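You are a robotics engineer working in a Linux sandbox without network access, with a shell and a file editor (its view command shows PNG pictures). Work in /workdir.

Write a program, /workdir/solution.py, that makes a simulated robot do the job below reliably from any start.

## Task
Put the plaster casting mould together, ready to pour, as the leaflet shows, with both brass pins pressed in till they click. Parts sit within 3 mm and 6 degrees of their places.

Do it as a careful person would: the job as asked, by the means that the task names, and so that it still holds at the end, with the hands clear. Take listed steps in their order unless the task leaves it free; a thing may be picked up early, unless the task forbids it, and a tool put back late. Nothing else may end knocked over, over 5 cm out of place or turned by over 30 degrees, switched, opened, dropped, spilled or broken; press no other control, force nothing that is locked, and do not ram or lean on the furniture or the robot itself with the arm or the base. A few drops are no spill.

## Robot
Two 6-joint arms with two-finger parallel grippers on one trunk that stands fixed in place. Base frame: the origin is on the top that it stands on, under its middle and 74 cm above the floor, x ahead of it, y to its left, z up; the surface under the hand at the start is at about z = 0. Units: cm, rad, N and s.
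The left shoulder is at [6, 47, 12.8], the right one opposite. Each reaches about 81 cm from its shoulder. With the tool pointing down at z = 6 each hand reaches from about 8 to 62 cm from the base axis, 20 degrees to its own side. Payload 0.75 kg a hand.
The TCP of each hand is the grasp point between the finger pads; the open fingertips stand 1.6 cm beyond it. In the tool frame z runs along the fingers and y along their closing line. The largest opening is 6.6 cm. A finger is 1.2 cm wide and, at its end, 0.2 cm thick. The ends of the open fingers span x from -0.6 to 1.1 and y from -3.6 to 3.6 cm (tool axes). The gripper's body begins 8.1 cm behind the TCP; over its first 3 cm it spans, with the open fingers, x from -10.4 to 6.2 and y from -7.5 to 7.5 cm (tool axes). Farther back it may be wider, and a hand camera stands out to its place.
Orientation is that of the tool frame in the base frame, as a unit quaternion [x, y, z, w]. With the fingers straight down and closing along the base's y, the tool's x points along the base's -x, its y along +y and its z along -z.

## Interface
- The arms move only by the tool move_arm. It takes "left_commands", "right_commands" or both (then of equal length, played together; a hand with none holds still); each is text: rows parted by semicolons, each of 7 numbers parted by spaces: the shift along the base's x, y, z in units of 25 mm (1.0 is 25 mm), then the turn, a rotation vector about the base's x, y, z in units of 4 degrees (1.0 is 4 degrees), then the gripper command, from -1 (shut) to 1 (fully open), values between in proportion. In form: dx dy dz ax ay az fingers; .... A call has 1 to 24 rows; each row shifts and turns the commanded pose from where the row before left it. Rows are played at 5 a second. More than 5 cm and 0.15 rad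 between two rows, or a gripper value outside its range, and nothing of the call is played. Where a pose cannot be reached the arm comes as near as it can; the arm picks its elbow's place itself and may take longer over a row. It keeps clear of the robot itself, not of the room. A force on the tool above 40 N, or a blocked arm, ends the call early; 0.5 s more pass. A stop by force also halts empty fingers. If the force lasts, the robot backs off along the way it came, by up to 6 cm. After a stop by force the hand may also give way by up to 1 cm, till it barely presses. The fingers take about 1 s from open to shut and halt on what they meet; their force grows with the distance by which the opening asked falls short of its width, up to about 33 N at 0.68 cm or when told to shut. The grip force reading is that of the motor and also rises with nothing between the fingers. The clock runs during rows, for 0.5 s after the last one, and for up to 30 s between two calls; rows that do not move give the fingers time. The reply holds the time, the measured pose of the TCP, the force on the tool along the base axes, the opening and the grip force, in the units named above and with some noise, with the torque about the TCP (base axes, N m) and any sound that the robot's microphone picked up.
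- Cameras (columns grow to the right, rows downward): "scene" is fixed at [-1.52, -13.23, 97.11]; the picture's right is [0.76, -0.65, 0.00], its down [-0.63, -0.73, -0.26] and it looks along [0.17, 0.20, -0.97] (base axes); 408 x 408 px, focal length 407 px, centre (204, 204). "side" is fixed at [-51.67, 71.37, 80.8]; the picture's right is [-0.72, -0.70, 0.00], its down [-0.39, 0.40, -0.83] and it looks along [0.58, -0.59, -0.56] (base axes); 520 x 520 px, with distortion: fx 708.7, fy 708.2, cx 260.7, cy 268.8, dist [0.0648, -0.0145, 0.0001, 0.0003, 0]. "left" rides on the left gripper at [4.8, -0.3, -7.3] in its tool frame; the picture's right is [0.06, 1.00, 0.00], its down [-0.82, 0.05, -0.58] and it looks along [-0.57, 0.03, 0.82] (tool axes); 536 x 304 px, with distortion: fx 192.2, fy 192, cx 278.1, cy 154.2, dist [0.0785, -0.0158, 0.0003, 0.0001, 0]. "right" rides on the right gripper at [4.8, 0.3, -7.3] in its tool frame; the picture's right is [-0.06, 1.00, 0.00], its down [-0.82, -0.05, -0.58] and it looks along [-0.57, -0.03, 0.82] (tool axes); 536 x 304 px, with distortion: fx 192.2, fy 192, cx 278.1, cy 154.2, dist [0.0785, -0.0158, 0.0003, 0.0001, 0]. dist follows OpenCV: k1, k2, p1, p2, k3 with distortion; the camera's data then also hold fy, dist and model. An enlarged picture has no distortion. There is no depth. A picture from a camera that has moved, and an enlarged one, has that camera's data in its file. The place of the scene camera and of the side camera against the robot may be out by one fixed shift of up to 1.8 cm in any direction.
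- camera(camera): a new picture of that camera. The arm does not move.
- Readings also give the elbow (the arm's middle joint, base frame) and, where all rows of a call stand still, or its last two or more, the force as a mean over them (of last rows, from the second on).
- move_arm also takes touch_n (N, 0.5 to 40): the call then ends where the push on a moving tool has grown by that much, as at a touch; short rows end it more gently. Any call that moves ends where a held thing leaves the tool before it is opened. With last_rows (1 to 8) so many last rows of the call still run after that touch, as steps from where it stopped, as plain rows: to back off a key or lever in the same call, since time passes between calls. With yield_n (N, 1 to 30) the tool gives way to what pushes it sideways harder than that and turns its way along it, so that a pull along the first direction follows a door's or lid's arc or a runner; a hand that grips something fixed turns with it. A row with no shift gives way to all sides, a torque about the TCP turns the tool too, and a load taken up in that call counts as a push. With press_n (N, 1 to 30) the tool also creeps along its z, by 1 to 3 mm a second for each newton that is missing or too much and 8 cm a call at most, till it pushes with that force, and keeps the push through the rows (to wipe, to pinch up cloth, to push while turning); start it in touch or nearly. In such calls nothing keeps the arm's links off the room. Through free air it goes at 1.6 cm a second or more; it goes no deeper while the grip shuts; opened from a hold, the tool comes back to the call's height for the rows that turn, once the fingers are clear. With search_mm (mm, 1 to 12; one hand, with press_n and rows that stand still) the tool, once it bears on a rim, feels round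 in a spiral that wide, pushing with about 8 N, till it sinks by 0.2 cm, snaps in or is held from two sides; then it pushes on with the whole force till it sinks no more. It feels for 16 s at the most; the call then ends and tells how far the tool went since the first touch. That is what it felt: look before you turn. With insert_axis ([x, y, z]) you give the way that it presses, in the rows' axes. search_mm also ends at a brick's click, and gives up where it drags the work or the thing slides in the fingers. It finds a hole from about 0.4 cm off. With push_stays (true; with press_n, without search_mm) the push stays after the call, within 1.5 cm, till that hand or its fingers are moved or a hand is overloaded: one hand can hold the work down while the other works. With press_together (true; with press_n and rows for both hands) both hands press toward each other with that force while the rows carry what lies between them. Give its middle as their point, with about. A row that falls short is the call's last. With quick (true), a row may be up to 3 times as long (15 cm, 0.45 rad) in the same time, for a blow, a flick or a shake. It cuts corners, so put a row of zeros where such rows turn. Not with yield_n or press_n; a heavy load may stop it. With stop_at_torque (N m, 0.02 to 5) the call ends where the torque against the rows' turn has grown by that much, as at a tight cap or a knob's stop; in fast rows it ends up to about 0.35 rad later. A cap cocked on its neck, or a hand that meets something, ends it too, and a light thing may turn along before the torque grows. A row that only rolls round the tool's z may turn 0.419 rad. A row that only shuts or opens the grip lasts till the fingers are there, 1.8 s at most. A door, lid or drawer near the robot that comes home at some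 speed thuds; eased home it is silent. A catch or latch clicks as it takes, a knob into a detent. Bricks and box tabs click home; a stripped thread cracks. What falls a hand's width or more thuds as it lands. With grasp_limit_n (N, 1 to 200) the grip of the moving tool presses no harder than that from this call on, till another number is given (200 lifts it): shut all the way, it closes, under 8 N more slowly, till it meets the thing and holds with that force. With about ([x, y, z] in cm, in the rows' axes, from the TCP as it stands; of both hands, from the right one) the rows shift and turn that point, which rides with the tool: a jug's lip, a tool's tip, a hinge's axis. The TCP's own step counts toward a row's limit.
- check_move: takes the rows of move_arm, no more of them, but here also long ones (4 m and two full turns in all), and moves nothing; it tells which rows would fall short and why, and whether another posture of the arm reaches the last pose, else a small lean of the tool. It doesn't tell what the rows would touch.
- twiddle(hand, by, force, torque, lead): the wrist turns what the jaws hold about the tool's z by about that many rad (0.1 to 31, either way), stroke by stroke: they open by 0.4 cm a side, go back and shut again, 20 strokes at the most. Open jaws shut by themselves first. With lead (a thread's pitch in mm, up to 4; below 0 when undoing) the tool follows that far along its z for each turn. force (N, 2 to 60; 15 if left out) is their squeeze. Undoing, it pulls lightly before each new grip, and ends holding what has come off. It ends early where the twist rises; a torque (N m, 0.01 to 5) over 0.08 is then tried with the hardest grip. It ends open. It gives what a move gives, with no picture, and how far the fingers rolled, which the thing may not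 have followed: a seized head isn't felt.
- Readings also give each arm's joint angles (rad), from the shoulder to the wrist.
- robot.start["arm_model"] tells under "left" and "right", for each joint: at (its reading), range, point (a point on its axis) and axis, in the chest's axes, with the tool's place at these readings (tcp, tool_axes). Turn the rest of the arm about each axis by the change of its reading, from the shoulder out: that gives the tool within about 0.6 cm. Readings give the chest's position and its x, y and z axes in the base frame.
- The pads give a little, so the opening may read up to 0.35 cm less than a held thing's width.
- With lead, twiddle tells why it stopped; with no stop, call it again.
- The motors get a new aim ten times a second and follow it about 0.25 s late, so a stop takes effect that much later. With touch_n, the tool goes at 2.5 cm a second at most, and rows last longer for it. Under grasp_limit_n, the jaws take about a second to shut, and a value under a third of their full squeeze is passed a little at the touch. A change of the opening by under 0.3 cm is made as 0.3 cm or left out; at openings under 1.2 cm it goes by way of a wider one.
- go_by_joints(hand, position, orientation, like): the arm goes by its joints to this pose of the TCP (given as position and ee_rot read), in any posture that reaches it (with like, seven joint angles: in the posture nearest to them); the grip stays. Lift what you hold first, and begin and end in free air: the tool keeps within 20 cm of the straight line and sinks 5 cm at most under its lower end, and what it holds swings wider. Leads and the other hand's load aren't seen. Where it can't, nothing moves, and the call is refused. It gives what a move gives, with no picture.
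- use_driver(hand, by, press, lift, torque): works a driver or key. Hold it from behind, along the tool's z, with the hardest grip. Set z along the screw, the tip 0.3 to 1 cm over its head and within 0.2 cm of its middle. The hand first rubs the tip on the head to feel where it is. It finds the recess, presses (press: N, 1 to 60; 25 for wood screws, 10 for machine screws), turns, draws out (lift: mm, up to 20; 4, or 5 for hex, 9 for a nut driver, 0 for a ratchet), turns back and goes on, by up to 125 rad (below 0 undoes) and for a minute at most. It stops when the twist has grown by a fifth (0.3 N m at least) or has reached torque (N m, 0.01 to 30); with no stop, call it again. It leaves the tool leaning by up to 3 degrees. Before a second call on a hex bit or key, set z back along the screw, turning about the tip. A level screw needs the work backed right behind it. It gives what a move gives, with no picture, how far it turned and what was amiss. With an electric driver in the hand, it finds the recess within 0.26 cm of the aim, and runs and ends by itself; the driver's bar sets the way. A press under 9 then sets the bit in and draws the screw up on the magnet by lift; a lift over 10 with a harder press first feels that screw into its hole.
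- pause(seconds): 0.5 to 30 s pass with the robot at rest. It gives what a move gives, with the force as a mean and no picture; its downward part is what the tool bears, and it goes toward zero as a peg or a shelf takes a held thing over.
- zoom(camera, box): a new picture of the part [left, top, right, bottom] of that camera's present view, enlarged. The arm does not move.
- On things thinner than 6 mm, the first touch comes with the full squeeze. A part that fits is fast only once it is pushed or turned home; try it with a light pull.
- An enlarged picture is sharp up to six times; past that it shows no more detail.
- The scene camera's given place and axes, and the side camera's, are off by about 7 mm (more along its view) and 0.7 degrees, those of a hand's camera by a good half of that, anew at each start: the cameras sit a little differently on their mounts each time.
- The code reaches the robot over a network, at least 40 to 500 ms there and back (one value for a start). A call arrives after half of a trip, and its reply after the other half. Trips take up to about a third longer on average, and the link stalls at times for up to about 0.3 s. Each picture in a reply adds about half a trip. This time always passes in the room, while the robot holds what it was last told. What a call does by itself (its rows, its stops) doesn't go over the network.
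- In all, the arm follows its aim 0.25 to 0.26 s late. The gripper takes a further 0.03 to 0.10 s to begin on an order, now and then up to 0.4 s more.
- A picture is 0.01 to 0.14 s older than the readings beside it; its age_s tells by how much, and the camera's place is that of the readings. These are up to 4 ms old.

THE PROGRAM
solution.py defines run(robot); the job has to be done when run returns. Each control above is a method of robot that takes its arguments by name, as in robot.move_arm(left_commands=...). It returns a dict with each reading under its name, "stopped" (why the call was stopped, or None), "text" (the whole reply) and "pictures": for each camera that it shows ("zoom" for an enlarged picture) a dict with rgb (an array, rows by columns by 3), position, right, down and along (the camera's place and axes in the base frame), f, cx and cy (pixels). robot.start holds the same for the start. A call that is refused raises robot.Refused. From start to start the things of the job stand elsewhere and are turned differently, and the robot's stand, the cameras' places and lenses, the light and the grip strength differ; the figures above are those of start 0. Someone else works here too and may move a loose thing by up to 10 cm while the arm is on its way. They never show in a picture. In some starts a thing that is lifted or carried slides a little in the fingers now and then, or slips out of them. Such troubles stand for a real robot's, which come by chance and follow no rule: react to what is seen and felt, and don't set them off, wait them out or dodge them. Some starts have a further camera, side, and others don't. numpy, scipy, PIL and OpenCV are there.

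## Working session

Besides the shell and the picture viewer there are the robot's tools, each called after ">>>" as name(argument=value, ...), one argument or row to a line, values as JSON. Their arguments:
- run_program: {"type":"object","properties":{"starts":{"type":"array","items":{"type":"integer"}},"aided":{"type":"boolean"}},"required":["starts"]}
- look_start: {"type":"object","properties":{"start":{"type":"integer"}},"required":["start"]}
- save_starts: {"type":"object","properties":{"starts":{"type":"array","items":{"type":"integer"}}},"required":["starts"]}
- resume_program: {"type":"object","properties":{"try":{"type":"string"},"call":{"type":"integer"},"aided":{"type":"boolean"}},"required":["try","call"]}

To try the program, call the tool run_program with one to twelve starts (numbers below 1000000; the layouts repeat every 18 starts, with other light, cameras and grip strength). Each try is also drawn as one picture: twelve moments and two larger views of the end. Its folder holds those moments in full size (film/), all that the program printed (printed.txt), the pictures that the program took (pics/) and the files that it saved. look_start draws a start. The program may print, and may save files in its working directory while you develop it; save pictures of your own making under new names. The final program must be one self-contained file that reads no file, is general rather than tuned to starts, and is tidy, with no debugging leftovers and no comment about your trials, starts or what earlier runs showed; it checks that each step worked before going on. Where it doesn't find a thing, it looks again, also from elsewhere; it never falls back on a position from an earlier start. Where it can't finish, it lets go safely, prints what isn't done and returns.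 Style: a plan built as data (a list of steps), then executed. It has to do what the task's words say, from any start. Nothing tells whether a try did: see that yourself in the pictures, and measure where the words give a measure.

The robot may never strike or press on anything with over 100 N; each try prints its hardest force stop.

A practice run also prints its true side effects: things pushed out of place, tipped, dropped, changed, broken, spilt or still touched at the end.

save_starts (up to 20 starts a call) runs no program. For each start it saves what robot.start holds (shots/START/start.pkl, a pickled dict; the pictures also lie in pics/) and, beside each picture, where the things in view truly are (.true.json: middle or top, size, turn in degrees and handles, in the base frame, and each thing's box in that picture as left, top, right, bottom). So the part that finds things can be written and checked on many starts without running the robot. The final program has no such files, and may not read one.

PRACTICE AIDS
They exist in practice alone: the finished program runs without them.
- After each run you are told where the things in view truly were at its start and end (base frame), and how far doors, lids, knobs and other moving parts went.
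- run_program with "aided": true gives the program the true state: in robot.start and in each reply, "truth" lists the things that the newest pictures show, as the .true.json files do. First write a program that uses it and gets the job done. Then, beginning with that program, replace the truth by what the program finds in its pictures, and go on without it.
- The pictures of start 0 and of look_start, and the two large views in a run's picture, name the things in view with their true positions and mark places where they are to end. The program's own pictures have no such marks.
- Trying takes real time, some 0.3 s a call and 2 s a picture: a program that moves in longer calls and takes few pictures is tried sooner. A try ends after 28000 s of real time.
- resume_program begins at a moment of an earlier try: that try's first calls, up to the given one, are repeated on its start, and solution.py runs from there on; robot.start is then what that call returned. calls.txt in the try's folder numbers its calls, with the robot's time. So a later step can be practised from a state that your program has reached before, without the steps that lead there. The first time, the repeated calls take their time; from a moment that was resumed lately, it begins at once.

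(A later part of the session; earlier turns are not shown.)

>>> run_program(
  starts=[241,243,244,245,246,247,248,249,250,251,258,259],
  aided=true,
)

```text
start 241: the program ran to its end; ended at 1709 s after 918 calls; force stops 0; side effects: none; picture: runs/027_start241/film.png
truly, at the start (base frame, cm): mould foot middle [55.8, -6.4, 2.6], turned 89.0 degrees; mould half middle [69.2, 11.7, 5.6], turned -59.0 degrees; seam clamp middle [52.8, -22.8, 3.2], turned -52.0 degrees; mould half middle [63.7, -30.4, 6.3], turned -88.0 degrees; seam clamp middle [39.7, -44.5, 1.6], turned -84.0 degrees; plaster collar middle [52.8, 7.6, 2.8], turned 3.0 degrees; slip funnel middle [41.4, 9.0, 3.6], turned -98.0 degrees; locating pin middle [46.7, -11.7, 1.8], turned -23.0 degrees; locating pin middle [42.2, -13.2, 3.4], turned 89.0 degrees; mould leaflet middle [24.5, -1.0, 13.3], turned 83.0 degrees; mould ware board middle [51.8, -6.3, 1.9], turned 89.0 degrees; teal t-shirt middle [38.2, 41.5, 3.5], its own corners (two of the hem, then the upper outer ends) [[46.2, 40.9, 0.2], [38.3, 38.9, 0.1], [36.4, 51.3, 0.1], [44.2, 34.1, 0.3]], the middle of its top edge [28.9, 46.7, 0.2], 18% lying open; blue towel middle [32.2, -54.1, 1.9], its own corners [[26.6, -62.3, 0.1], [21.6, -47.6, 0.2], [31.2, -46.6, 2.9], [43.7, -58.1, 0.1]], 25% lying open
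truly, at the end (base frame, cm): mould foot middle [55.8, -6.3, 2.6], turned 89.0 degrees; mould half middle [55.7, -9.8, 9.1], turned -91.0 degrees; seam clamp middle [50.6, -6.2, 7.8], turned -91.0 degrees; mould half middle [55.9, -2.9, 9.1], turned 89.0 degrees; seam clamp middle [60.8, -6.5, 7.8], turned 89.0 degrees; plaster collar middle [55.8, -6.3, 15.1], turned 45.0 degrees; slip funnel middle [55.9, -6.2, 17.1], turned 128.0 degrees; locating pin middle [55.7, -11.7, 4.6], turned -151.0 degrees; locating pin middle [55.9, -0.9, 4.6], turned 15.0 degrees; blue towel middle [32.2, -54.1, 1.9], its own corners [[26.6, -62.3, 0.1], [21.6, -47.6, 0.2], [31.2, -46.6, 2.9], [43.7, -58.1, 0.1]], 25% lying open; teal t-shirt middle [38.2, 41.5, 3.5], its own corners (two of the hem, then the upper outer ends) [[46.2, 40.9, 0.2], [38.3, 38.9, 0.1], [36.4, 51.3, 0.1], [44.2, 34.1, 0.3]], the middle of its top edge [28.9, 46.7, 0.2], 18% lying open
The mould is together and ready to pour.
cpu 160

start 243: the program ran to its end; ended at 1212 s after 685 calls; force stops 0; side effects: none; picture: runs/027_start243/film.png
truly, at the start (base frame, cm): mould foot middle [56.9, -7.4, 2.6], turned 88.0 degrees; mould half middle [65.3, 17.4, 6.3], turned 0.0 degrees; seam clamp middle [40.6, -38.0, 3.2], turned -16.0 degrees; mould half middle [46.4, -29.0, 6.3], turned -134.0 degrees; seam clamp middle [59.5, -39.9, 3.2], turned -164.0 degrees; plaster collar middle [67.8, 5.1, 2.4], turned 95.0 degrees; slip funnel middle [50.6, 12.4, 3.6], turned -4.0 degrees; locating pin middle [41.1, 14.9, 1.8], turned 44.0 degrees; locating pin middle [39.0, -3.7, 0.6], turned 177.0 degrees; folded teal t-shirt middle [54.6, 66.8, 3.1], turned 91.0 degrees;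 folded teal t-shirt middle [53.7, 66.3, 1.0], turned 89.0 degrees; teal t-shirt middle [38.2, 41.5, 3.5], its own corners (two of the hem, then the upper outer ends) [[46.2, 40.9, 0.2], [38.3, 38.9, 0.1], [36.4, 51.3, 0.1], [44.2, 34.1, 0.3]], the middle of its top edge [28.9, 46.7, 0.2], 18% lying open; mould leaflet middle [23.0, 2.0, 13.3], turned 90.0 degrees; mould ware board middle [52.9, -7.2, 1.9], turned 88.0 degrees; blue towel middle [32.2, -54.1, 1.9], its own corners [[26.6, -62.3, 0.1], [21.6, -47.6, 0.2], [31.2, -46.6, 2.9], [43.7, -58.1, 0.1]], 25% lying open
truly, at the end (base frame, cm): mould foot middle [56.9, -7.4, 2.6], turned 88.0 degrees; mould half middle [56.7, -10.9, 9.1], turned -91.0 degrees; seam clamp middle [62.0, -7.4, 7.8], turned 89.0 degrees; mould half middle [56.9, -3.8, 9.1], turned 89.0 degrees; seam clamp middle [51.8, -7.2, 7.8], turned -92.0 degrees; plaster collar middle [56.8, -7.4, 15.1], turned 68.0 degrees; slip funnel middle [56.8, -7.3, 17.1], turned -88.0 degrees; locating pin middle [57.1, -2.0, 4.6], turned 103.0 degrees; locating pin middle [56.6, -12.8, 4.6], turned 149.0 degrees; blue towel middle [32.2, -54.1, 1.9], its own corners [[26.6, -62.3, 0.1], [21.6, -47.6, 0.2], [31.2, -46.6, 2.9], [43.7, -58.1, 0.1]], 25% lying open; folded teal t-shirt middle [54.6, 66.8, 3.1], turned 91.0 degrees; teal t-shirt middle [38.2, 41.5, 3.5], its own corners (two of the hem, then the upper outer ends) [[46.2, 40.9, 0.2], [38.3, 38.9, 0.1], [36.4, 51.3, 0.1], [44.2, 34.1, 0.3]], the middle of its top edge [28.9, 46.7, 0.2], 18% lying open; folded teal t-shirt middle [53.7, 66.3, 1.0], turned 89.0 degrees
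The mould is together and ready to pour.
cpu 125

start 244: the program ran to its end; ended at 2079 s after 1090 calls; force stops 0; side effects: none; picture: runs/027_start244/film.png
truly, at the start (base frame, cm): mould foot middle [15.0, -2.5, 2.6], turned -90.0 degrees; mould half middle [2.3, -21.0, 5.7], turned 118.0 degrees; seam clamp middle [3.5, 26.7, 1.5], turned -120.0 degrees; mould half middle [16.3, 14.3, 6.3], turned 32.0 degrees; seam clamp middle [29.8, 27.5, 3.2], turned 121.0 degrees; plaster collar middle [31.5, -25.6, 2.8], turned -161.0 degrees; slip funnel middle [18.7, -24.6, 3.6], turned 27.0 degrees; locating pin middle [31.6, -18.2, 1.8], turned 119.0 degrees; locating pin middle [31.4, -12.5, 1.8], turned -141.0 degrees; mould leaflet middle [46.3, 6.6, 13.3], turned -90.0 degrees; mould ware board middle [19.0, -2.5, 1.9], turned -90.0 degrees; blue towel middle [37.7, 44.1, 1.9], its own corners [[43.4, 52.3, 0.1], [48.4, 37.6, 0.2], [38.8, 36.6, 2.9], [26.3, 48.1, 0.1]], 25% lying open; teal t-shirt middle [31.8, -51.5, 3.5], its own corners (two of the hem, then the upper outer ends) [[23.8, -50.9, 0.2], [31.7, -48.9, 0.1], [33.6, -61.3, 0.1], [25.8, -44.2, 0.3]], the middle of its top edge [41.1, -56.7, 0.2], 18% lying open
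truly, at the end (base frame, cm): mould foot middle [15.0, -2.4, 2.6], turned -90.0 degrees; mould half middle [15.0, -5.9, 9.1], turned -90.0 degrees; seam clamp middle [20.0, -2.4, 7.8], turned -90.0 degrees; mould half middle [15.0, 1.2, 9.1], turned 90.0 degrees; seam clamp middle [10.0, -2.3, 7.8], turned -90.0 degrees; plaster collar middle [15.0, -2.4, 15.1], turned -165.0 degrees; slip funnel middle [15.0, -2.6, 17.1], turned -147.0 degrees; locating pin middle [15.0, -7.8, 4.6], turned -60.0 degrees; teal t-shirt middle [31.8, -51.5, 3.5], its own corners (two of the hem, then the upper outer ends) [[23.8, -50.9, 0.2], [31.7, -48.9, 0.1], [33.6, -61.3, 0.1], [25.8, -44.2, 0.3]], the middle of its top edge [41.1, -56.7, 0.2], 18% lying open; blue towel middle [37.8, 48.3, 1.7], its own corners [[43.7, 57.7, 0.1], [48.9, 44.1, 0.2], [40.7, 41.8, 4.3], [25.4, 48.4, 0.1]], 26% lying open
Looking afresh, since the left arm was stopped: stopped in row 9 (left hand): the held thing left the tool; the commanded pose is now the measured one
Looking afresh, since the clamp is not where it was thought to be
Looking afresh, since the left arm was stopped: it fell short
Looking afresh, since the left arm was stopped: it fell short
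Looking afresh, since the clamp is not where it was thought to be
Looking afresh, since the left arm was stopped: it fell short
Looking afresh, since the left arm was stopped: it fell short
Looking afresh, since the clamp is not where it was thought to be
Looking afresh, since the left arm was stopped: stopped in row 8 (left hand): the held thing left the tool; the commanded pose is now the measured one
Looking afresh, since the right arm was stopped: stopped in row 1 (right hand): the held thing left the tool; the commanded pose is now the measured one
The mould is together and ready to pour.
cpu 395

start 245: the program ran to its end; ended at 1097 s after 654 calls; force stops 0; side effects: none; picture: runs/027_start245/film.png
truly, at the start (base frame, cm): mould foot middle [15.0, -2.5, 2.6], turned -90.0 degrees; mould half middle [20.7, -23.6, 6.3], turned -58.0 degrees; seam clamp middle [31.6, 22.8, 3.2], turned -75.0 degrees; mould half middle [17.4, 27.5, 6.3], turned 137.0 degrees; seam clamp middle [1.5, 25.0, 0.9], turned -102.0 degrees; plaster collar middle [33.5, -24.5, 2.4], turned -2.0 degrees; slip funnel middle [34.9, -12.0, 1.8], turned -153.0 degrees; locating pin middle [7.0, -12.4, 1.8], turned -162.0 degrees; locating pin middle [33.1, -1.3, 0.6], turned 2.0 degrees; mould leaflet middle [48.4, -8.1, 13.3], turned -91.0 degrees; mould ware board middle [19.0, -2.5, 1.9], turned -90.0 degrees; blue towel middle [37.7, 44.1, 1.9], its own corners [[43.4, 52.3, 0.1], [48.4, 37.6, 0.2], [38.8, 36.6, 2.9], [26.3, 48.1, 0.1]], 25% lying open
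truly, at the end (base frame, cm): mould foot middle [15.0, -2.4, 2.6], turned -90.0 degrees; mould half middle [14.9, -5.9, 9.1], turned -90.0 degrees; seam clamp middle [9.9, -2.3, 7.8], turned 90.0 degrees; mould half middle [15.0, 1.2, 9.1], turned 90.0 degrees; seam clamp middle [20.0, -2.3, 7.8], turned -90.0 degrees; plaster collar middle [14.9, -2.3, 15.1], turned -158.0 degrees; slip funnel middle [14.9, -2.3, 17.1], turned -12.0 degrees; locating pin middle [14.9, -7.8, 4.6], turned 70.0 degrees; locating pin middle [15.0, 3.0, 4.6], turned 11.0 degrees; teal t-shirt middle [31.8, -51.5, 3.5], its own corners (two of the hem, then the upper outer ends) [[23.8, -50.9, 0.2], [31.7, -48.9, 0.1], [33.6, -61.3, 0.1], [25.8, -44.1, 0.3]], the middle of its top edge [41.1, -56.7, 0.2], 18% lying open; blue towel middle [37.7, 44.1, 1.9], its own corners [[43.4, 52.3, 0.1], [48.4, 37.6, 0.2], [38.8, 36.6, 2.9], [26.3, 48.1, 0.1]], 25% lying open
Looking afresh, since the pin is not where it was thought to be
Looking afresh, since the left arm was stopped: stopped in row 21 (left hand): the held thing left the tool; the commanded pose is now the measured one
The mould is together and ready to pour.
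cpu 127

start 246: the program ran to its end; ended at 1188 s after 761 calls; force stops 0; side effects: none; picture: runs/027_start246/film.png
truly, at the start (base frame, cm): mould foot middle [17.0, 2.4, 2.6], turned -13.0 degrees; mould half middle [14.4, -25.6, 6.3], turned 96.0 degrees; seam clamp middle [29.6, 19.8, 3.2], turned -125.0 degrees; mould half middle [19.4, 19.1, 6.3], turned 11.0 degrees; seam clamp middle [13.2, 34.3, 1.6], turned 122.0 degrees; plaster collar middle [27.0, -21.5, 2.8], turned -90.0 degrees; slip funnel middle [18.4, -16.5, 3.6], turned -73.0 degrees; locating pin middle [27.6, -15.0, 1.8], turned -141.0 degrees; locating pin middle [4.1, -12.4, 0.6], turned -171.0 degrees; mould ware board middle [19.0, -2.5, 1.9], turned -90.0 degrees; mould leaflet middle [46.2, -12.6, 13.3], turned -92.0 degrees; blue towel middle [37.7, 44.1, 1.9], its own corners [[43.4, 52.3, 0.1], [48.4, 37.6, 0.2], [38.8, 36.6, 2.9], [26.3, 48.1, 0.1]], 25% lying open
truly, at the end (base frame, cm): mould foot middle [17.0, 2.4, 2.6], turned -12.0 degrees; mould half middle [13.5, 3.2, 9.1], turned 167.0 degrees; seam clamp middle [15.9, -2.5, 7.8], turned 167.0 degrees; mould half middle [20.3, 1.6, 9.1], turned -12.0 degrees; seam clamp middle [18.0, 7.5, 7.8], turned -13.0 degrees; plaster collar middle [16.9, 2.5, 15.1], turned 46.0 degrees; slip funnel middle [17.0, 2.5, 17.1], turned 178.0 degrees; locating pin middle [22.2, 1.2, 4.7], turned -74.0 degrees; locating pin middle [11.7, 3.6, 4.7], turned 19.0 degrees; teal t-shirt middle [31.8, -51.5, 3.5], its own corners (two of the hem, then the upper outer ends) [[23.8, -50.9, 0.2], [31.7, -48.9, 0.1], [33.6, -61.3, 0.1], [25.8, -44.2, 0.3]], the middle of its top edge [41.1, -56.7, 0.2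], 18% lying open; blue towel middle [37.7, 44.1, 1.9], its own corners [[43.4, 52.3, 0.1], [48.4, 37.6, 0.2], [38.8, 36.6, 2.9], [26.3, 48.1, 0.1]], 25% lying open; folded teal t-shirt middle [15.5, -76.8, 3.1], turned -89.0 degrees; folded teal t-shirt middle [16.3, -76.3, 1.0], turned -91.0 degrees
Looking afresh, since the fingers did not get the pin
Looking afresh, since the pin is not where it was thought to be
Looking afresh, since the pin is not where it was thought to be
Looking afresh, since the half is not where it was thought to be
The mould is together and ready to pour.
cpu 158

start 247: the program ran to its end; ended at 1210 s after 635 calls; force stops 0; side effects: none; picture: runs/027_start247/film.png
truly, at the start (base frame, cm): mould foot middle [15.8, -2.3, 2.6], turned -91.0 degrees; mould half middle [14.6, -24.8, 6.3], turned -91.0 degrees; seam clamp middle [30.4, 22.8, 3.2], turned 54.0 degrees; mould half middle [16.6, 23.6, 6.3], turned 124.0 degrees; seam clamp middle [4.2, 12.0, 1.6], turned -162.0 degrees; plaster collar middle [11.1, -16.1, 2.8], turned 102.0 degrees; slip funnel middle [33.7, -10.1, 2.5], turned -98.0 degrees; locating pin middle [22.8, -14.4, 1.8], turned 67.0 degrees; locating pin middle [16.4, -17.1, 1.8], turned -128.0 degrees; mould leaflet middle [48.4, -4.3, 13.3], turned -93.0 degrees; mould ware board middle [19.8, -2.3, 1.9], turned -91.0 degrees; blue towel middle [37.7, 44.1, 1.9], its own corners [[43.4, 52.3, 0.1], [48.4, 37.6, 0.2], [38.8, 36.6, 2.9], [26.3, 48.1, 0.1]], 25% lying open
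truly, at the end (base frame, cm): mould foot middle [15.8, -2.2, 2.6], turned -91.0 degrees; mould half middle [15.7, -5.8, 9.1], turned -90.0 degrees; seam clamp middle [10.7, -2.2, 7.8], turned -90.0 degrees; mould half middle [15.7, 1.3, 9.1], turned 89.0 degrees; seam clamp middle [21.0, -2.3, 7.8], turned 90.0 degrees; plaster collar middle [15.7, -2.2, 15.1], turned 105.0 degrees; slip funnel middle [15.8, -2.2, 17.1], turned -9.0 degrees; locating pin middle [15.8, 3.2, 4.7], turned -28.0 degrees; locating pin middle [15.7, -7.6, 4.6], turned 74.0 degrees; teal t-shirt middle [31.8, -51.5, 3.5], its own corners (two of the hem, then the upper outer ends) [[23.8, -50.9, 0.2], [31.7, -48.9, 0.1], [33.6, -61.3, 0.1], [25.8, -44.2, 0.3]], the middle of its top edge [41.1, -56.7, 0.2], 18% lying open; blue towel middle [37.7, 44.1, 1.9], its own corners [[43.4, 52.3, 0.1], [48.4, 37.6, 0.2], [38.8, 36.6, 2.9], [26.3, 48.1, 0.1]], 25% lying open; folded teal t-shirt middle [15.5, -76.8, 3.1], turned -89.0 degrees; folded teal t-shirt middle [16.3, -76.3, 1.0], turned -91.0 degrees
The mould is together and ready to pour.
cpu 118

start 248: the program ran to its end; ended at 1418 s after 813 calls; force stops 0; side effects: none; picture: runs/027_start248/film.png
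truly, at the start (base frame, cm): mould foot middle [55.6, -8.0, 2.6], turned 90.0 degrees; mould half middle [61.6, 15.0, 6.3], turned -37.0 degrees; seam clamp middle [43.5, -38.8, 3.2], turned -117.0 degrees; mould half middle [52.9, -26.2, 6.3], turned 82.0 degrees; seam clamp middle [41.4, -29.4, 3.2], turned 47.0 degrees; plaster collar middle [43.0, 16.5, 2.8], turned -94.0 degrees; slip funnel middle [50.8, 12.3, 3.6], turned -85.0 degrees; locating pin middle [41.2, -3.8, 1.8], turned -71.0 degrees; locating pin middle [38.9, -7.1, 1.8], turned 38.0 degrees; mould leaflet middle [25.2, -0.6, 13.3], turned 90.0 degrees; mould ware board middle [51.6, -8.0, 1.9], turned 90.0 degrees; blue towel middle [32.3, -54.1, 1.9], its own corners [[26.6, -62.3, 0.1], [21.6, -47.6, 0.2], [31.2, -46.6, 2.9], [43.7, -58.1, 0.1]], 25% lying open; teal t-shirt middle [38.2, 41.5, 3.5], its own corners (two of the hem, then the upper outer ends) [[46.2, 40.9, 0.2], [38.3, 38.9, 0.1], [36.4, 51.3, 0.1], [44.2, 34.2, 0.3]], the middle of its top edge [28.9, 46.7, 0.2], 18% lying open
truly, at the end (base frame, cm): mould foot middle [55.7, -8.0, 2.6], turned 90.0 degrees; mould half middle [55.6, -11.4, 9.1], turned -91.0 degrees; seam clamp middle [50.6, -7.9, 7.8], turned 90.0 degrees; mould half middle [55.7, -4.4, 9.1], turned 89.0 degrees; seam clamp middle [60.8, -8.1, 7.8], turned 89.0 degrees; plaster collar middle [55.7, -7.9, 15.1], turned -33.0 degrees; slip funnel middle [55.7, -7.8, 17.1], turned -40.0 degrees; locating pin middle [55.7, -2.6, 4.6], turned -146.0 degrees; locating pin middle [55.6, -13.4, 4.6], turned 162.0 degrees; blue towel middle [32.3, -54.1, 1.9], its own corners [[26.6, -62.3, 0.1], [21.6, -47.6, 0.2], [31.2, -46.6, 2.9], [43.7, -58.1, 0.1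]], 25% lying open; folded teal t-shirt middle [54.5, 66.8, 3.1], turned 91.0 degrees; teal t-shirt middle [38.2, 41.5, 3.5], its own corners (two of the hem, then the upper outer ends) [[46.2, 40.9, 0.2], [38.3, 38.9, 0.1], [36.4, 51.3, 0.1], [44.2, 34.2, 0.3]], the middle of its top edge [28.9, 46.7, 0.2], 18% lying open; folded teal t-shirt middle [53.7, 66.3, 1.0], turned 89.0 degrees
Looking afresh, since something is in the way of the right hand
Looking afresh, since the second clamp cannot be put in as it is held
The mould is together and ready to pour.
cpu 121

start 249: the program ran to its end; ended at 2034 s after 1088 calls; force stops 0; side effects: none; picture: runs/027_start249/film.png
truly, at the start (base frame, cm): mould foot middle [55.5, -8.7, 2.6], turned 87.0 degrees; mould half middle [57.6, 16.6, 6.3], turned 34.0 degrees; seam clamp middle [49.8, -26.8, 3.2], turned -97.0 degrees; mould half middle [60.2, -41.0, 6.3], turned -90.0 degrees; seam clamp middle [54.7, -31.2, 3.2], turned 58.0 degrees; plaster collar middle [62.0, 4.3, 2.8], turned -127.0 degrees; slip funnel middle [44.8, 7.0, 3.6], turned -162.0 degrees; locating pin middle [51.2, 1.6, 1.8], turned -35.0 degrees; locating pin middle [45.8, -11.5, 1.8], turned -44.0 degrees; mould leaflet middle [21.8, -11.6, 13.3], turned 99.0 degrees; mould ware board middle [51.5, -8.5, 1.9], turned 87.0 degrees; blue towel middle [32.2, -54.1, 1.9], its own corners [[26.6, -62.3, 0.1], [21.6, -47.6, 0.2], [31.2, -46.6, 2.9], [43.7, -58.1, 0.1]], 25% lying open; teal t-shirt middle [38.2, 41.5, 3.5], its own corners (two of the hem, then the upper outer ends) [[46.2, 40.9, 0.2], [38.3, 38.9, 0.1], [36.4, 51.3, 0.1], [44.2, 34.1, 0.3]], the middle of its top edge [28.9, 46.7, 0.2], 18%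 lying open
truly, at the end (base frame, cm): mould foot middle [55.6, -8.7, 2.6], turned 87.0 degrees; mould half middle [55.5, -12.2, 9.1], turned -93.0 degrees; seam clamp middle [50.6, -8.5, 7.8], turned -92.0 degrees; mould half middle [55.9, -5.2, 9.1], turned 87.0 degrees; seam clamp middle [60.9, -9.0, 7.8], turned 87.0 degrees; plaster collar middle [55.7, -8.8, 15.1], turned -165.0 degrees; slip funnel middle [55.6, -8.8, 17.1], turned 121.0 degrees; locating pin middle [55.4, -14.1, 4.6], turned -137.0 degrees; locating pin middle [55.9, -3.3, 4.6], turned -79.0 degrees; blue towel middle [32.2, -54.1, 1.9], its own corners [[26.6, -62.3, 0.1], [21.6, -47.6, 0.2], [31.2, -46.6, 2.9], [43.7, -58.1, 0.1]], 25% lying open; teal t-shirt middle [38.2, 41.5, 3.5], its own corners (two of the hem, then the upper outer ends) [[46.2, 40.9, 0.2], [38.3, 38.9, 0.1], [36.4, 51.3, 0.1], [44.2, 34.1, 0.3]], the middle of its top edge [28.9, 46.7, 0.2], 18% lying open
Looking afresh, since the funnel is not where it was thought to be
Looking afresh, since something is in the way of the left hand
Looking afresh, since the funnel is not where it was thought to be
The mould is together and ready to pour.
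cpu 313

start 250: the program ran to its end; ended at 894 s after 544 calls; force stops 0; side effects: none; picture: runs/027_start250/film.png
truly, at the start (base frame, cm): mould foot middle [15.0, -2.5, 2.6], turned -90.0 degrees; mould half middle [12.0, -26.8, 6.3], turned 15.0 degrees; seam clamp middle [11.5, 12.9, 3.2], turned 112.0 degrees; mould half middle [8.1, 26.1, 6.3], turned -57.0 degrees; seam clamp middle [22.9, 33.5, 2.0], turned 99.0 degrees; plaster collar middle [29.7, -22.5, 2.8], turned 138.0 degrees; slip funnel middle [14.8, -15.1, 3.6], turned -172.0 degrees; locating pin middle [20.2, -15.2, 1.8], turned 171.0 degrees; locating pin middle [21.0, -24.6, 1.8], turned 153.0 degrees; mould leaflet middle [47.7, -5.8, 13.3], turned -93.0 degrees; mould ware board middle [19.0, -2.5, 1.9], turned -90.0 degrees; blue towel middle [37.7, 44.1, 1.9], its own corners [[43.4, 52.3, 0.1], [48.4, 37.6, 0.2], [38.8, 36.6, 2.9], [26.3, 48.1, 0.1]], 25% lying open; teal t-shirt middle [31.8, -51.5, 3.5], its own corners (two of the hem, then the upper outer ends) [[23.8, -50.9, 0.2], [31.7, -48.9, 0.1], [33.6, -61.3, 0.1], [25.8, -44.1, 0.3]], the middle of its top edge [41.1, -56.7, 0.2], 18% lying open
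truly, at the end (base frame, cm): mould foot middle [15.0, -2.5, 2.6], turned -90.0 degrees; mould half middle [14.9, -5.9, 9.1], turned -90.0 degrees; seam clamp middle [20.1, -2.3, 7.8], turned 89.0 degrees; mould half middle [14.9, 1.1, 9.1], turned 90.0 degrees; seam clamp middle [9.8, -2.4, 7.8], turned -91.0 degrees; plaster collar middle [15.0, -2.5, 15.1], turned -114.0 degrees; slip funnel middle [15.0, -2.6, 17.1], turned -134.0 degrees; locating pin middle [15.0, -7.8, 4.6], turned -61.0 degrees; locating pin middle [15.0, 2.9, 4.6], turned -23.0 degrees; teal t-shirt middle [31.8, -51.5, 3.5], its own corners (two of the hem, then the upper outer ends) [[23.8, -50.9, 0.2], [31.7, -48.9, 0.1], [33.6, -61.3, 0.1], [25.8, -44.1, 0.3]], the middle of its top edge [41.1, -56.7, 0.2], 18% lying open; blue towel middle [37.7, 44.1, 1.9], its own corners [[43.4, 52.3, 0.1], [48.4, 37.6, 0.2], [38.8, 36.6, 2.9], [26.3, 48.1, 0.1]], 25% lying open; folded teal t-shirt middle [15.5, -76.8, 3.1], turned -89.0 degrees; folded teal t-shirt middle [16.4, -76.3, 1.0], turned -91.0 degrees
The mould is together and ready to pour.
cpu 93

start 251: the program ran to its end; ended at 1246 s after 592 calls; force stops 0; side effects: none; picture: runs/027_start251/film.png
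truly, at the start (base frame, cm): mould foot middle [15.0, -2.5, 2.6], turned -90.0 degrees; mould half middle [18.0, -25.6, 6.3], turned -82.0 degrees; seam clamp middle [27.9, 35.2, 1.6], turned 82.0 degrees; mould half middle [2.3, 23.5, 5.7], turned 126.0 degrees; seam clamp middle [20.1, 13.0, 3.2], turned -130.0 degrees; plaster collar middle [31.8, -24.6, 2.8], turned 105.0 degrees; slip funnel middle [33.0, -7.1, 2.5], turned 93.0 degrees; locating pin middle [32.5, -15.2, 1.6], turned 24.0 degrees; locating pin middle [20.5, -18.8, 1.8], turned -176.0 degrees; mould leaflet middle [49.4, 2.9, 13.3], turned -91.0 degrees; mould ware board middle [19.0, -2.5, 1.9], turned -90.0 degrees; blue towel middle [37.7, 44.1, 1.9], its own corners [[43.4, 52.3, 0.1], [48.4, 37.6, 0.2], [38.8, 36.6, 2.9], [26.3, 48.1, 0.1]], 25% lying open; teal t-shirt middle [31.8, -51.5, 3.5], its own corners (two of the hem, then the upper outer ends) [[23.8, -50.9, 0.2], [31.7, -48.9, 0.1], [33.6, -61.3, 0.1], [25.8, -44.2, 0.3]], the middle of its top edge [41.1, -56.7, 0.2], 18% lying open
truly, at the end (base frame, cm): mould foot middle [15.0, -2.5, 2.6], turned -90.0 degrees; mould half middle [14.9, -6.0, 9.1], turned -90.0 degrees; seam clamp middle [20.1, -2.4, 7.8], turned 90.0 degrees; mould half middle [15.0, 1.1, 9.1], turned 90.0 degrees; seam clamp middle [9.8, -2.4, 7.8], turned -90.0 degrees; plaster collar middle [15.0, -2.5, 15.1], turned -35.0 degrees; slip funnel middle [15.1, -2.4, 17.1], turned 136.0 degrees; locating pin middle [15.0, 3.0, 4.6], turned 25.0 degrees; locating pin middle [15.0, -7.8, 4.6], turned 0.0 degrees; teal t-shirt middle [31.8, -51.5, 3.5], its own corners (two of the hem, then the upper outer ends) [[23.8, -50.9, 0.2], [31.7, -48.9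, 0.1], [33.6, -61.3, 0.1], [25.8, -44.2, 0.3]], the middle of its top edge [41.1, -56.7, 0.2], 18% lying open; blue towel middle [37.7, 44.1, 1.9], its own corners [[43.4, 52.3, 0.1], [48.4, 37.6, 0.2], [38.8, 36.6, 2.9], [26.3, 48.1, 0.1]], 25% lying open; folded teal t-shirt middle [15.5, -76.8, 3.1], turned -89.0 degrees; folded teal t-shirt middle [16.3, -76.3, 1.0], turned -91.0 degrees
Looking afresh, since the pin is not where it was thought to be
Looking afresh, since the pin seems to have been moved
Looking afresh, since the pin seems to have been moved
The mould is together and ready to pour.
cpu 131

start 258: the program ran to its end; ended at 1652 s after 927 calls; force stops 0; side effects: none; picture: runs/027_start258/film.png
truly, at the start (base frame, cm): mould foot middle [55.5, -7.8, 2.6], turned 90.0 degrees; mould half middle [61.3, 8.2, 6.3], turned -128.0 degrees; seam clamp middle [41.6, -26.2, 3.2], turned -166.0 degrees; mould half middle [61.0, -32.7, 6.3], turned -152.0 degrees; seam clamp middle [39.9, -47.0, 0.9], turned -25.0 degrees; plaster collar middle [46.2, 10.2, 2.8], turned 0.0 degrees; slip funnel middle [39.3, -14.1, 3.6], turned 19.0 degrees; locating pin middle [35.4, -14.0, 0.6], turned 63.0 degrees; locating pin middle [43.9, 16.3, 1.8], turned 39.0 degrees; mould leaflet middle [22.6, -2.5, 13.3], turned 91.0 degrees; mould ware board middle [51.5, -7.8, 1.9], turned 90.0 degrees; blue towel middle [32.3, -54.2, 1.9], its own corners [[26.6, -62.3, 0.1], [21.6, -47.6, 0.2], [31.1, -46.7, 2.8], [43.7, -58.5, 0.1]], 26% lying open
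truly, at the end (base frame, cm): mould foot middle [55.5, -7.7, 2.6], turned 90.0 degrees; mould half middle [55.4, -11.2, 9.1], turned -90.0 degrees; seam clamp middle [50.4, -7.7, 7.8], turned -90.0 degrees; mould half middle [55.4, -4.2, 9.1], turned 90.0 degrees; seam clamp middle [60.6, -7.7, 7.8], turned -91.0 degrees; plaster collar middle [55.4, -7.7, 15.1], turned -9.0 degrees; slip funnel middle [55.2, -7.7, 17.1], turned 156.0 degrees; locating pin middle [55.5, -13.1, 4.6], turned 138.0 degrees; locating pin middle [55.5, -2.3, 4.6], turned -178.0 degrees; blue towel middle [32.3, -54.2, 1.9], its own corners [[26.6, -62.3, 0.1], [21.6, -47.6, 0.2], [31.1, -46.6, 2.8], [43.7, -58.6, 0.2]], 26% lying open; teal t-shirt middle [38.2, 41.5, 3.5], its own corners (two of the hem, then the upper outer ends) [[46.2, 40.9, 0.2], [38.3, 38.9, 0.1], [36.4, 51.3, 0.1], [44.2, 34.1, 0.3]], the middle of its top edge [28.9, 46.7, 0.2], 18% lying open
Looking afresh, since the left arm cannot go straight there
The mould is together and ready to pour.
cpu 180

start 259: the program ran to its end; ended at 1364 s after 733 calls; force stops 0; side effects: none; picture: runs/027_start259/film.png
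truly, at the start (base frame, cm): mould foot middle [55.8, -6.4, 2.6], turned 89.0 degrees; mould half middle [69.2, 11.7, 5.6], turned -59.0 degrees; seam clamp middle [52.8, -22.8, 3.2], turned -52.0 degrees; mould half middle [63.7, -30.4, 6.3], turned -88.0 degrees; seam clamp middle [39.7, -44.4, 1.6], turned -84.0 degrees; plaster collar middle [52.8, 7.6, 2.8], turned 3.0 degrees; slip funnel middle [41.3, 9.0, 3.6], turned -98.0 degrees; locating pin middle [46.7, -11.7, 1.8], turned -23.0 degrees; locating pin middle [42.2, -13.2, 3.4], turned 89.0 degrees; mould leaflet middle [24.5, -1.0, 13.3], turned 83.0 degrees; mould ware board middle [51.8, -6.3, 1.9], turned 89.0 degrees; teal t-shirt middle [38.2, 41.5, 3.5], its own corners (two of the hem, then the upper outer ends) [[46.2, 40.9, 0.2], [38.3, 38.9, 0.1], [36.4, 51.3, 0.1], [44.2, 34.2, 0.3]], the middle of its top edge [28.9, 46.7, 0.2], 18% lying open; blue towel middle [32.3, -54.1, 1.9], its own corners [[26.6, -62.3, 0.1], [21.6, -47.6, 0.2], [31.2, -46.6, 2.9], [43.7, -58.1, 0.1]], 25% lying open
truly, at the end (base frame, cm): mould foot middle [55.9, -6.4, 2.6], turned 89.0 degrees; mould half middle [55.9, -9.9, 9.1], turned -90.0 degrees; seam clamp middle [50.9, -6.4, 7.8], turned -91.0 degrees; mould half middle [56.0, -2.9, 9.1], turned 90.0 degrees; seam clamp middle [61.1, -6.4, 7.8], turned 90.0 degrees; plaster collar middle [56.0, -6.4, 15.1], turned 44.0 degrees; slip funnel middle [56.1, -6.5, 17.1], turned 138.0 degrees; locating pin middle [55.8, -11.8, 4.6], turned -152.0 degrees; locating pin middle [56.0, -1.0, 4.6], turned 15.0 degrees; blue towel middle [32.3, -54.1, 1.9], its own corners [[26.6, -62.3, 0.1], [21.6, -47.6, 0.2], [31.2, -46.6, 2.9], [43.7, -58.1, 0.1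]], 25% lying open; teal t-shirt middle [38.2, 41.5, 3.5], its own corners (two of the hem, then the upper outer ends) [[46.2, 40.9, 0.2], [38.3, 38.9, 0.1], [36.4, 51.3, 0.1], [44.2, 34.2, 0.3]], the middle of its top edge [28.9, 46.7, 0.2], 18% lying open
The mould is together and ready to pour.
cpu 116
```

```bash
cd /workdir; cat st.sh; X="> drag" sh st.sh 027_start244 | cut -c1-200
```

```text
#!/bin/sh
# story of one try: sh st.sh 020_start113 [from] [to]
awk -v a=${2:-0} -v b=${3:-99999} '$1>=a && $1<=b' runs/$1/log.txt | grep "> pick\|> put\|> press\|> set_down\|TROUBLE\|SITS\|TOPPLED\|adopt\|> forget\|> search\|TEXT.*\(thud\|crack\)\|tell_apart${X:+\\|$X}" | sed 's/  */ /g; s/\[ /[/g; s/> pick T//; s/ z\[.*//; s/ footerr.*//; s/^ *\([0-9]*\) [0-9.]* /\1 /; s/was stopped: stopped in row//; s/; the commanded.*//; s/(the readings.*//' | cut -c1-${W:-105}
15 adopt foot@[14.4 -4. 1.7] tilt 0
15 adopt board@[18.8 -4.1 1.9] tilt 1
15 adopt funnel@[19.5 -25.9 2.7] tilt 2
15 adopt half@[17. 13.1 6.1] tilt 1
15 adopt half@[2.8 -22.2 5.9] tilt 12
16 tell_apart scene collar@[32. -27. 3.1] [-0. -0. 1.] -> [-0. -0. 1.] 
16 adopt collar@[32. -27. 3.1] tilt 0
16 tell_apart scene clamp@[30.9 26.6 2.3] [0. 0.01 1. ] -> [0. 0.01 1. ] 
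16 adopt clamp@[30.9 26.6 2.3] tilt 0
16 tell_apart scene clamp@[4.1 25.6 1.3] [-0.93 0.37 -0.01] -> [-0.93 0.37 -0.01] 
16 adopt clamp@[4.1 25.6 1.3] tilt 91
17 adopt pin@[32.5 -19.4 1.2] tilt 88
19 adopt pin@[32.3 -13.8 1.2] tilt 85
43 (pin@[32. -18.2 1.9] cost 4.3 right lean 70 w1.2 )
64 > put right G([15.17 2.79 2.6 ])
100 SITS first pin [0.3 0.1 5.4] 0.3deg TRUE [0. -0. 5.] t0
100 > press pin@[15.2 2.8 5.1]
119 SITS first pin [0. 0. 0.] 0.0deg TRUE [0. -0. -0.] t1
119 (pin@[31.4 -12.8 2. ] cost 4.0 right lean 70 w1.2 )
146 > put right G([15.17 -8.03 2.58])
171 SITS second pin [-0.2 -0.1 10.5] 0.2deg TRUE [-0. -0. 11.] t179
171 > press pin@[15.2 -8.1 5.6]
189 SITS second pin [0. 0. 0.] 0.0deg TRUE [-0. -0. -0.] t180
189 (half@[16.5 14.2 6.3] cost 1.9 left lean 70 w5.2 )
206 > put left G([15.22 -2.62 3.98])
246 SITS first half [-0.2 0.3 0. ] 0.2deg TRUE [-1. -0. 0.] t0
246 (half@[2.5 -21.1 5.7] cost 11.5 right lean 60 w2.6 stop P([22.2 -20.4 1.2]
264 > set_down right 4 poses
282 (half@[25.2 -18.5 6.3] cost 0.4 right lean 30 w5.2 )
298 > put right G([15.21 -2.61 3.98])
340 SITS second half [0.6 0.4 0.3] 0.5deg TRUE [1. -0. 0.] t0
340 (clamp@[30.1 27.4 3.2] cost 5.4 left lean 28 w3.1 )
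357 > put left G([10.1 -2.56 5.71])
358 TROUBLE the left arm  9 (left hand): the held thing left the tool
359 > forget clamp@[27.5 21.5 9. ]
371 tell_apart scene clamp@[27.9 19.3 2.1] [-0.2 -0.98 0.01] -> [-0.2 -0.98 0.01] ambiguous
371 adopt clamp@[27.9 19.3 2.1] tilt 90
374 tell_apart left clamp@[27.6 19. 2.7] [-0.21 -0.98 -0. ] -> [-0.21 -0.98 -0. ] ambiguous
377 tell_apart left clamp@[27.6 19. 2.7] [-0.23 -0.97 0.01] -> [-0.23 -0.97 0.01] ambiguous
382 tell_apart right clamp@[27.6 19.1 2.7] [-0.22 -0.98 0. ] -> [-0.22 -0.98 0. ] 
382 (clamp@[27.6 19.1 2.7] cost 10.9 right lean 45 w1.8 stop P([23.2 -31.6 1.2]
398 > set_down right 6 poses
415 (clamp@[23.2 -31.7 3.2] cost 3.8 right lean 25 w3.1 )
431 > put right G([10.11 -2.55 5.71])
456 SITS first clamp [1.1 -1.5 0.5] 0.5deg TRUE [1. -2. 1.] t0
456 (clamp@[3.9 26.9 0.9] cost 11.0 left lean 120 w3.1 stop P([26.4 26.4 2.1]
464 > forget clamp@[3.9 26.9 0.9]
464 TROUBLE the clamp is not where it was thought to be
486 tell_apart side clamp@[1.3 32.4 1.1] [-0.64 0.77 -0. ] -> [-0.64 0.77 -0. ] 
486 adopt clamp@[1.3 32.4 1.1] tilt 90
489 > drag clamp@[1.5 32.8 0.9] left P([0.8 -0.1 1.4]
493 TROUBLE the left arm was stopped: it fell short
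511 > drag clamp@[1.4 32.9 0.9] left P([0.3 -0.4 1.7]
539 (clamp@[2.1 32.7 1.5] cost 13.9 left lean 120 w3.1 stop P([26.3 10.3 2.1]
545 > drag clamp@[1.6 32.7 0.9] left P([0.3 0.2 1.7]
550 TROUBLE the left arm was stopped: it fell short
568 > drag clamp@[1.5 32.7 0.8] left P([0.3 -0.4 1.7]
591 > drag clamp@[1.4 32.6 0.8] left P([0.2 -0.4 1.7]
623 > forget clamp@[5.4 32.5 0.8]
623 TROUBLE the clamp is not where it was thought to be
644 tell_apart side clamp@[1.1 31.9 1.2] [-0.66 0.75 -0. ] -> [-0.66 0.75 -0. ] 
644 adopt clamp@[1.1 31.9 1.2] tilt 90
647 > drag clamp@[1.4 32.3 0.9] left P([0.3 -0.3 1.7]
651 TROUBLE the left arm was stopped: it fell short
669 > drag clamp@[1.4 32.3 0.9] left P([0.3 -0.4 1.7]
692 > drag clamp@[1.4 32.3 0.8] left P([0.2 -0.2 1.7]
716 TROUBLE the left arm was stopped: it fell short
730 adopt board@[19.5 -2.4 1.6] tilt 0
730 adopt funnel@[19.5 -24.6 2.5] tilt 2
731 tell_apart scene collar@[32. -25.6 3. ] [-0.01 -0. 1. ] -> [-0.01 -0. 1. ] 
731 adopt collar@[32. -25.6 3. ] tilt 0
737 tell_apart scene clamp@[3.5 -2.6 2. ] [0.74 0.67 -0.02] -> [0.01 -0.01 -1. ] ambiguous
737 adopt clamp@[3.5 -2.6 2. ] tilt 179
766 > forget clamp@[3. -2.8 2. ]
766 TROUBLE the clamp is not where it was thought to be
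789 tell_apart side clamp@[1. 32. 1.1] [-0.65 0.76 -0.01] -> [-0.65 0.76 -0.01] 
789 adopt clamp@[1. 32. 1.1] tilt 90
792 > drag clamp@[1.3 32.4 0.9] left P([0.7 -0.1 1.4]
819 (clamp@[1.6 32.5 0.8] cost 12.5 left lean 135 w3.1 stop P([26.2 14.4 2.1]
835 TROUBLE the left arm  8 (left hand): the held thing left the tool
836 > forget clamp@[1.6 32.5 4.9]
858 tell_apart side clamp@[1.9 30.5 1.3] [-0.74 0.67 0. ] -> [-0.74 0.67 0. ] ambiguous
858 adopt clamp@[1.9 30.5 1.3] tilt 90
861 tell_apart left clamp@[2.2 31.1 0.9] [-0.73 0.68 0.02] -> [-0.73 0.68 0.02] 
861 (clamp@[2.2 31.1 0.9] cost 12.5 left lean 135 w3.1 stop P([26.2 14.4 2.1]
878 > set_down left 2 poses
896 (clamp@[26.2 12.1 2.1] cost 2.3 right lean 60 w3.1 )
917 TROUBLE the right arm  1 (right hand): the held thing left the tool
918 > forget clamp@[26.1 12.2 5.5]
931 tell_apart scene clamp@[27. 12.2 1.3] [-0.06 -1. -0. ] -> [-0.06 -1. -0. ] 
931 adopt clamp@[27. 12.2 1.3] tilt 90
931 (clamp@[26.7 11.9 2.1] cost 4.7 right lean 60 w3.1 )
949 > put right G([20.34 -2.46 5.75])
984 SITS second clamp [0.6 2. 0.3] 0.2deg TRUE [1. 1. 0.] t0
984 (collar@[31.8 -25.7 2.7] cost 0.0 right lean 15 w5.4 )
1001 > put right G([15.2 -2.51 13.54])
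1027 SITS collar [0.3 0.5 -0.3] 0.1deg TRUE [-0. 1. -0.] t0
1027 (funnel@[19. -24.7 3.6] cost 0.0 right lean 15 w5.45 )
1042 > put right G([15.17 -2.5 14.7 ])
1078 SITS funnel [-1.1 -0.2 0.2] 0.7deg TRUE [-2. -1. -0.] t0
```

View /workdir/runs/027_start244/film.png

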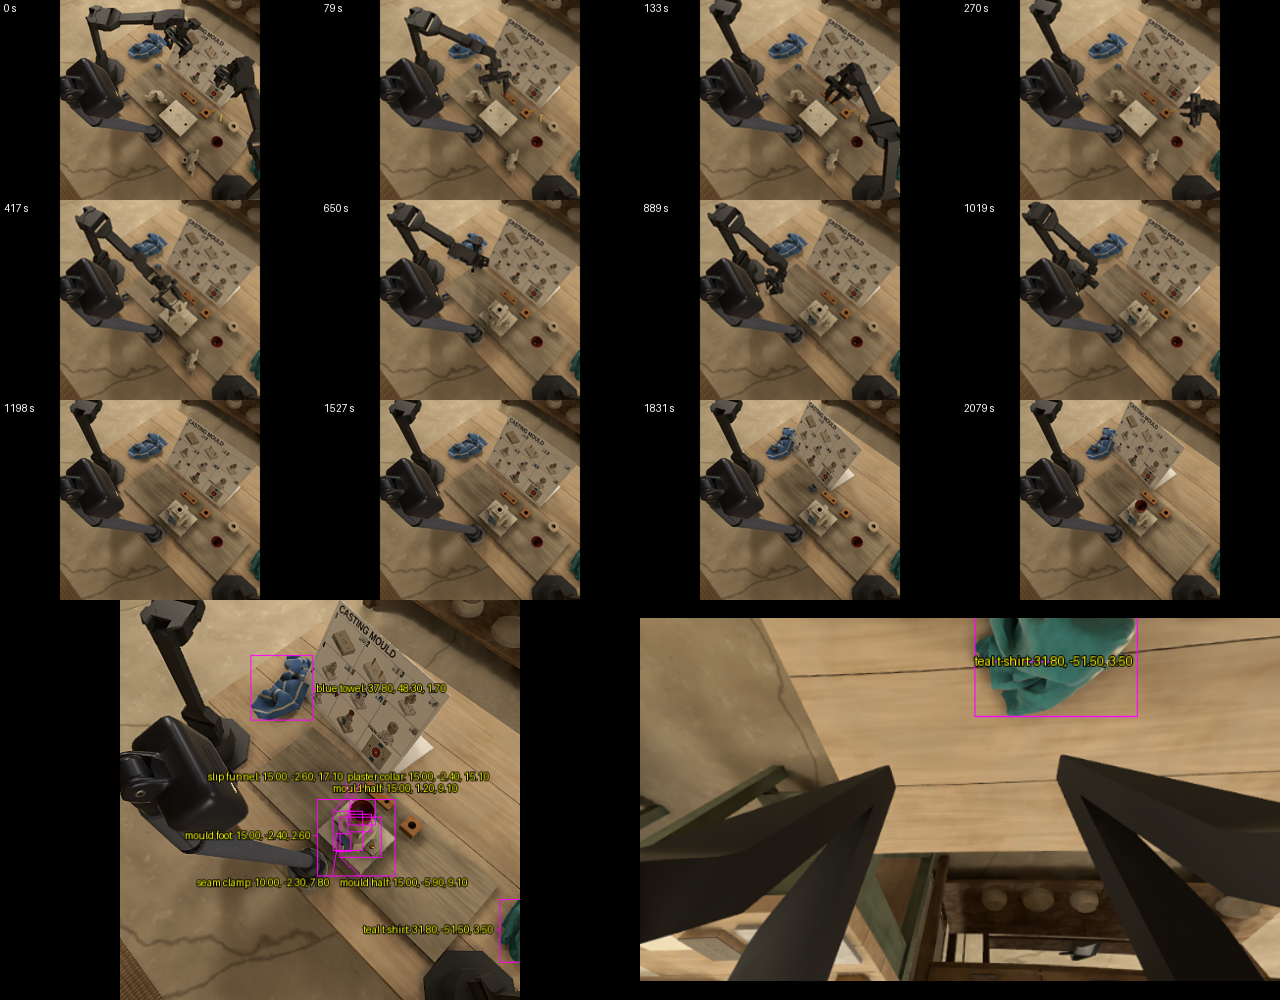

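```bash
cd /workdir; awk '$2>=1500 && $2<=1840' runs/027_start244/calls.txt | sed -n '1p;$p'; grep -n "leaflet" runs/027_start244/log.txt | cut -c1-160 | head -40; ls runs/027_start244/film
```

```text
759 1501.5 s move_arm
931 1834.3 s zoom
1236:1090 2075.3 END leaflet@[ 54.7 -10.8  13.3] [ 8.25 37.52  0.02]
00_0s.png
01_79s.png
02_133s.png
03_270s.png
04_417s.png
05_650s.png
06_889s.png
07_1019s.png
08_1198s.png
09_1527s.png
10_1831s.png
11_2079s.png
```

```bash
cd /workdir; sed -n 78,215p src/50_world.py
```

```text
    @property
    def top(self):
        points = moved(self.pose, self.kind.shape.points)
        return points[np.argmax(points[:, 2] - 0.2 * np.linalg.norm((points - self.middle)[:, :2], axis=1))]

    @property
    def item(self):
        return self.kind.shape, self.pose

    def may_have_moved(self, shifts, turns):
        self.loosen(spread(shifts, turns), shift(self.middle))


class Camera(Node):
    def __init__(self, robot, name, arm=None):
        picture = robot.start["pictures"][name]
        self.robot, self.name, self.white = robot, name, None
        self.size, self.lens = np.array(picture["rgb"].shape[1::-1]), View.of(picture)
        super().__init__(inverse(arm.pose) @ self.lens.pose if arm else self.lens.pose, arm)

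    def current(self, view):
        view.pose, view.white = self.pose, self.white
        return view

    def picture(self):
        return self.current(View.of(self.robot.camera(camera=self.name)["pictures"][self.name]))

    def close_up(self, point, reach):
        """A picture that shows at least `reach` round a point, enlarged unless the camera rides on a hand."""
        if self.parent:
            return self.picture()
        lens = self.current(self.lens)
        half = np.clip(reach * lens.pixels_per_cm(point), self.size[0] / 12, self.size.min() / 2 - 1)
        middle = np.clip(lens.project(point) + (self.size - lens.size) / 2, half + 0.5, self.size - half - 0.5)
        reply = self.robot.zoom(camera=self.name, box=np.r_[middle - half, middle + half].tolist())
        return self.current(View.of(reply["pictures"]["zoom"]))

    def mosaic(self):
        """The whole work area in one sharp picture."""
        view = self.picture()
        detail = view.pixels_per_cm(np.r_[WORK_AREA.mean(0), 0])
        whole, side = view.cut((0, 0), view.size, 8.5 / detail), self.size[0] * detail / 8.5
        area = view.project(np.insert(grid(*np.linspace(*WORK_AREA, 20).T), 2, 0, axis=1))
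        area = area[view.contains(area)]
        counts = np.ceil(np.ptp(area, axis=0) / side).astype(int)
        for pixel in grid(*map(np.linspace, area.min(0) + side / 2, area.max(0) - side / 2, counts)):
            if np.any(np.abs(area - pixel).max(1) < side / 2):
                spot = view.on_level(pixel, 0)
                whole.paste(self.close_up(spot, 0.52 * side / view.pixels_per_cm(spot)))
        return whole


class World:
    """All that is known of the things. `places` lists for each part where it belongs on the foot.

    A mirage is a thing that the fixed cameras have shown and that a hand has not borne out.
    """

    def __init__(self, robot, places):
        self.belief, self.things, self.mirages, self.places = Belief(), [], [], places
        self.cloth, self.unseen = np.zeros((2, *MAP_POINTS.shape[:2]), bool)
        self.arms = [self.belief.add(Arm(robot, name), spread(0.012, 0.04)) for name in ("right", "left")]
        self.fixed = [self.belief.add(Camera(robot, name), spread(1.3, 0.012))
                      for name in ("scene", "side") if name in robot.start["pictures"]]
        for arm in self.arms:
            arm.camera = self.belief.add(Camera(robot, arm.name, arm), spread((0.25, 0.25, 0.5), 0.005))
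            self.observe_fingers(arm, arm.camera.lens)

    def all_of(self, kind):
        return [thing for thing in self.things if thing.kind is kind]

    def loose_parts(self):
        return [thing for thing in self.things if thing.kind in PARTS and not thing.goal]

    @property
    def foot(self):
        return self.all_of(FOOT)[0]

    @property
    def board(self):
        return self.all_of(BOARD)[0]

    @property
    def is_calibrated(self):
        return any(arm.calibrated for arm in self.arms)

    def is_over_foot(self, thing):
        return np.all(np.abs(moved(inverse(self.foot.pose), thing.middle)[:2]) < FOOT.shape.corners.max(0)[:2])

    def depth_sunk(self, thing, motion):
        """How far a motion would take a loose part into the board or the table, once that can be told."""
        if thing.kind not in PARTS or thing.parent or not self.is_calibrated:
            return 0.0
        corners = moved(inverse(self.board.pose) @ motion @ thing.pose, thing.kind.shape.corners)
        over_board = np.all(np.abs(corners[:, :2]) < BOARD.shape.corners.max(0)[:2] - 1, axis=1)
        return max(np.max(BOARD_TOP * over_board - corners[:, 2]), 0.0)

    def is_double(self, thing, motion):
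        """Whether a motion would take a loose thing to where another of its kind is."""
        return thing.parent is None and any(
            np.linalg.norm(moved(motion, thing.middle) - other.middle) < thing.kind.shape.radius / 3
            for other in self.all_of(thing.kind) if other is not thing)

    def fixtures(self):
        return [(POLE, np.eye(4))] + [(PEDESTAL, shift(arm.shoulder * (1, 1, 0))) for arm in self.arms]

    def heights(self, without=()):
        heights = np.zeros(MAP_POINTS.shape[:2], np.float32)
        for thing in self.things:
            if thing not in without and thing.parent not in self.arms:
                raise_heights(heights, LEAFLET_STAND if thing.kind is LEAFLET else thing.kind.shape, thing.pose)
            if thing.kind is BOARD:
                for *seat, radius in SEATS[PIN] + SEATS[FUNNEL]:
                    heights[np.linalg.norm(MAP_POINTS - moved(thing.pose, seat)[:2], axis=2) < radius] = seat[2]
        return heights

    def ground(self):
        """The heights of all that loose parts can lie on."""
        return self.heights([thing for thing in self.things if thing.kind not in (BOARD, FOOT) and not thing.goal])

    def heaps(self):
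        """The heights allowed for cloth, and for whatever may lie out of sight where no part is known to be."""
        unknown = self.unseen.astype(np.uint8)
        for thing in self.things:
            if thing.kind in PARTS and thing.parent is None:
                cell = map_cells(thing.middle)
                cv2.circle(unknown, (int(cell[1]), int(cell[0])), int((thing.kind.shape.radius + 5) / CELL), 0, -1)
        return np.minimum(2 * CELL * cv2.distanceTransform(unknown | self.cloth, cv2.DIST_L2, 3), 12)

    def obstacles(self, without=()):
        heights = np.maximum(self.heights(without), self.heaps())
        if not self.is_calibrated:
            heights = cv2.dilate(heights, np.ones((17, 17))) + 1.0
        for item in self.fixtures():
            raise_heights(heights, *item)
        return heights
```

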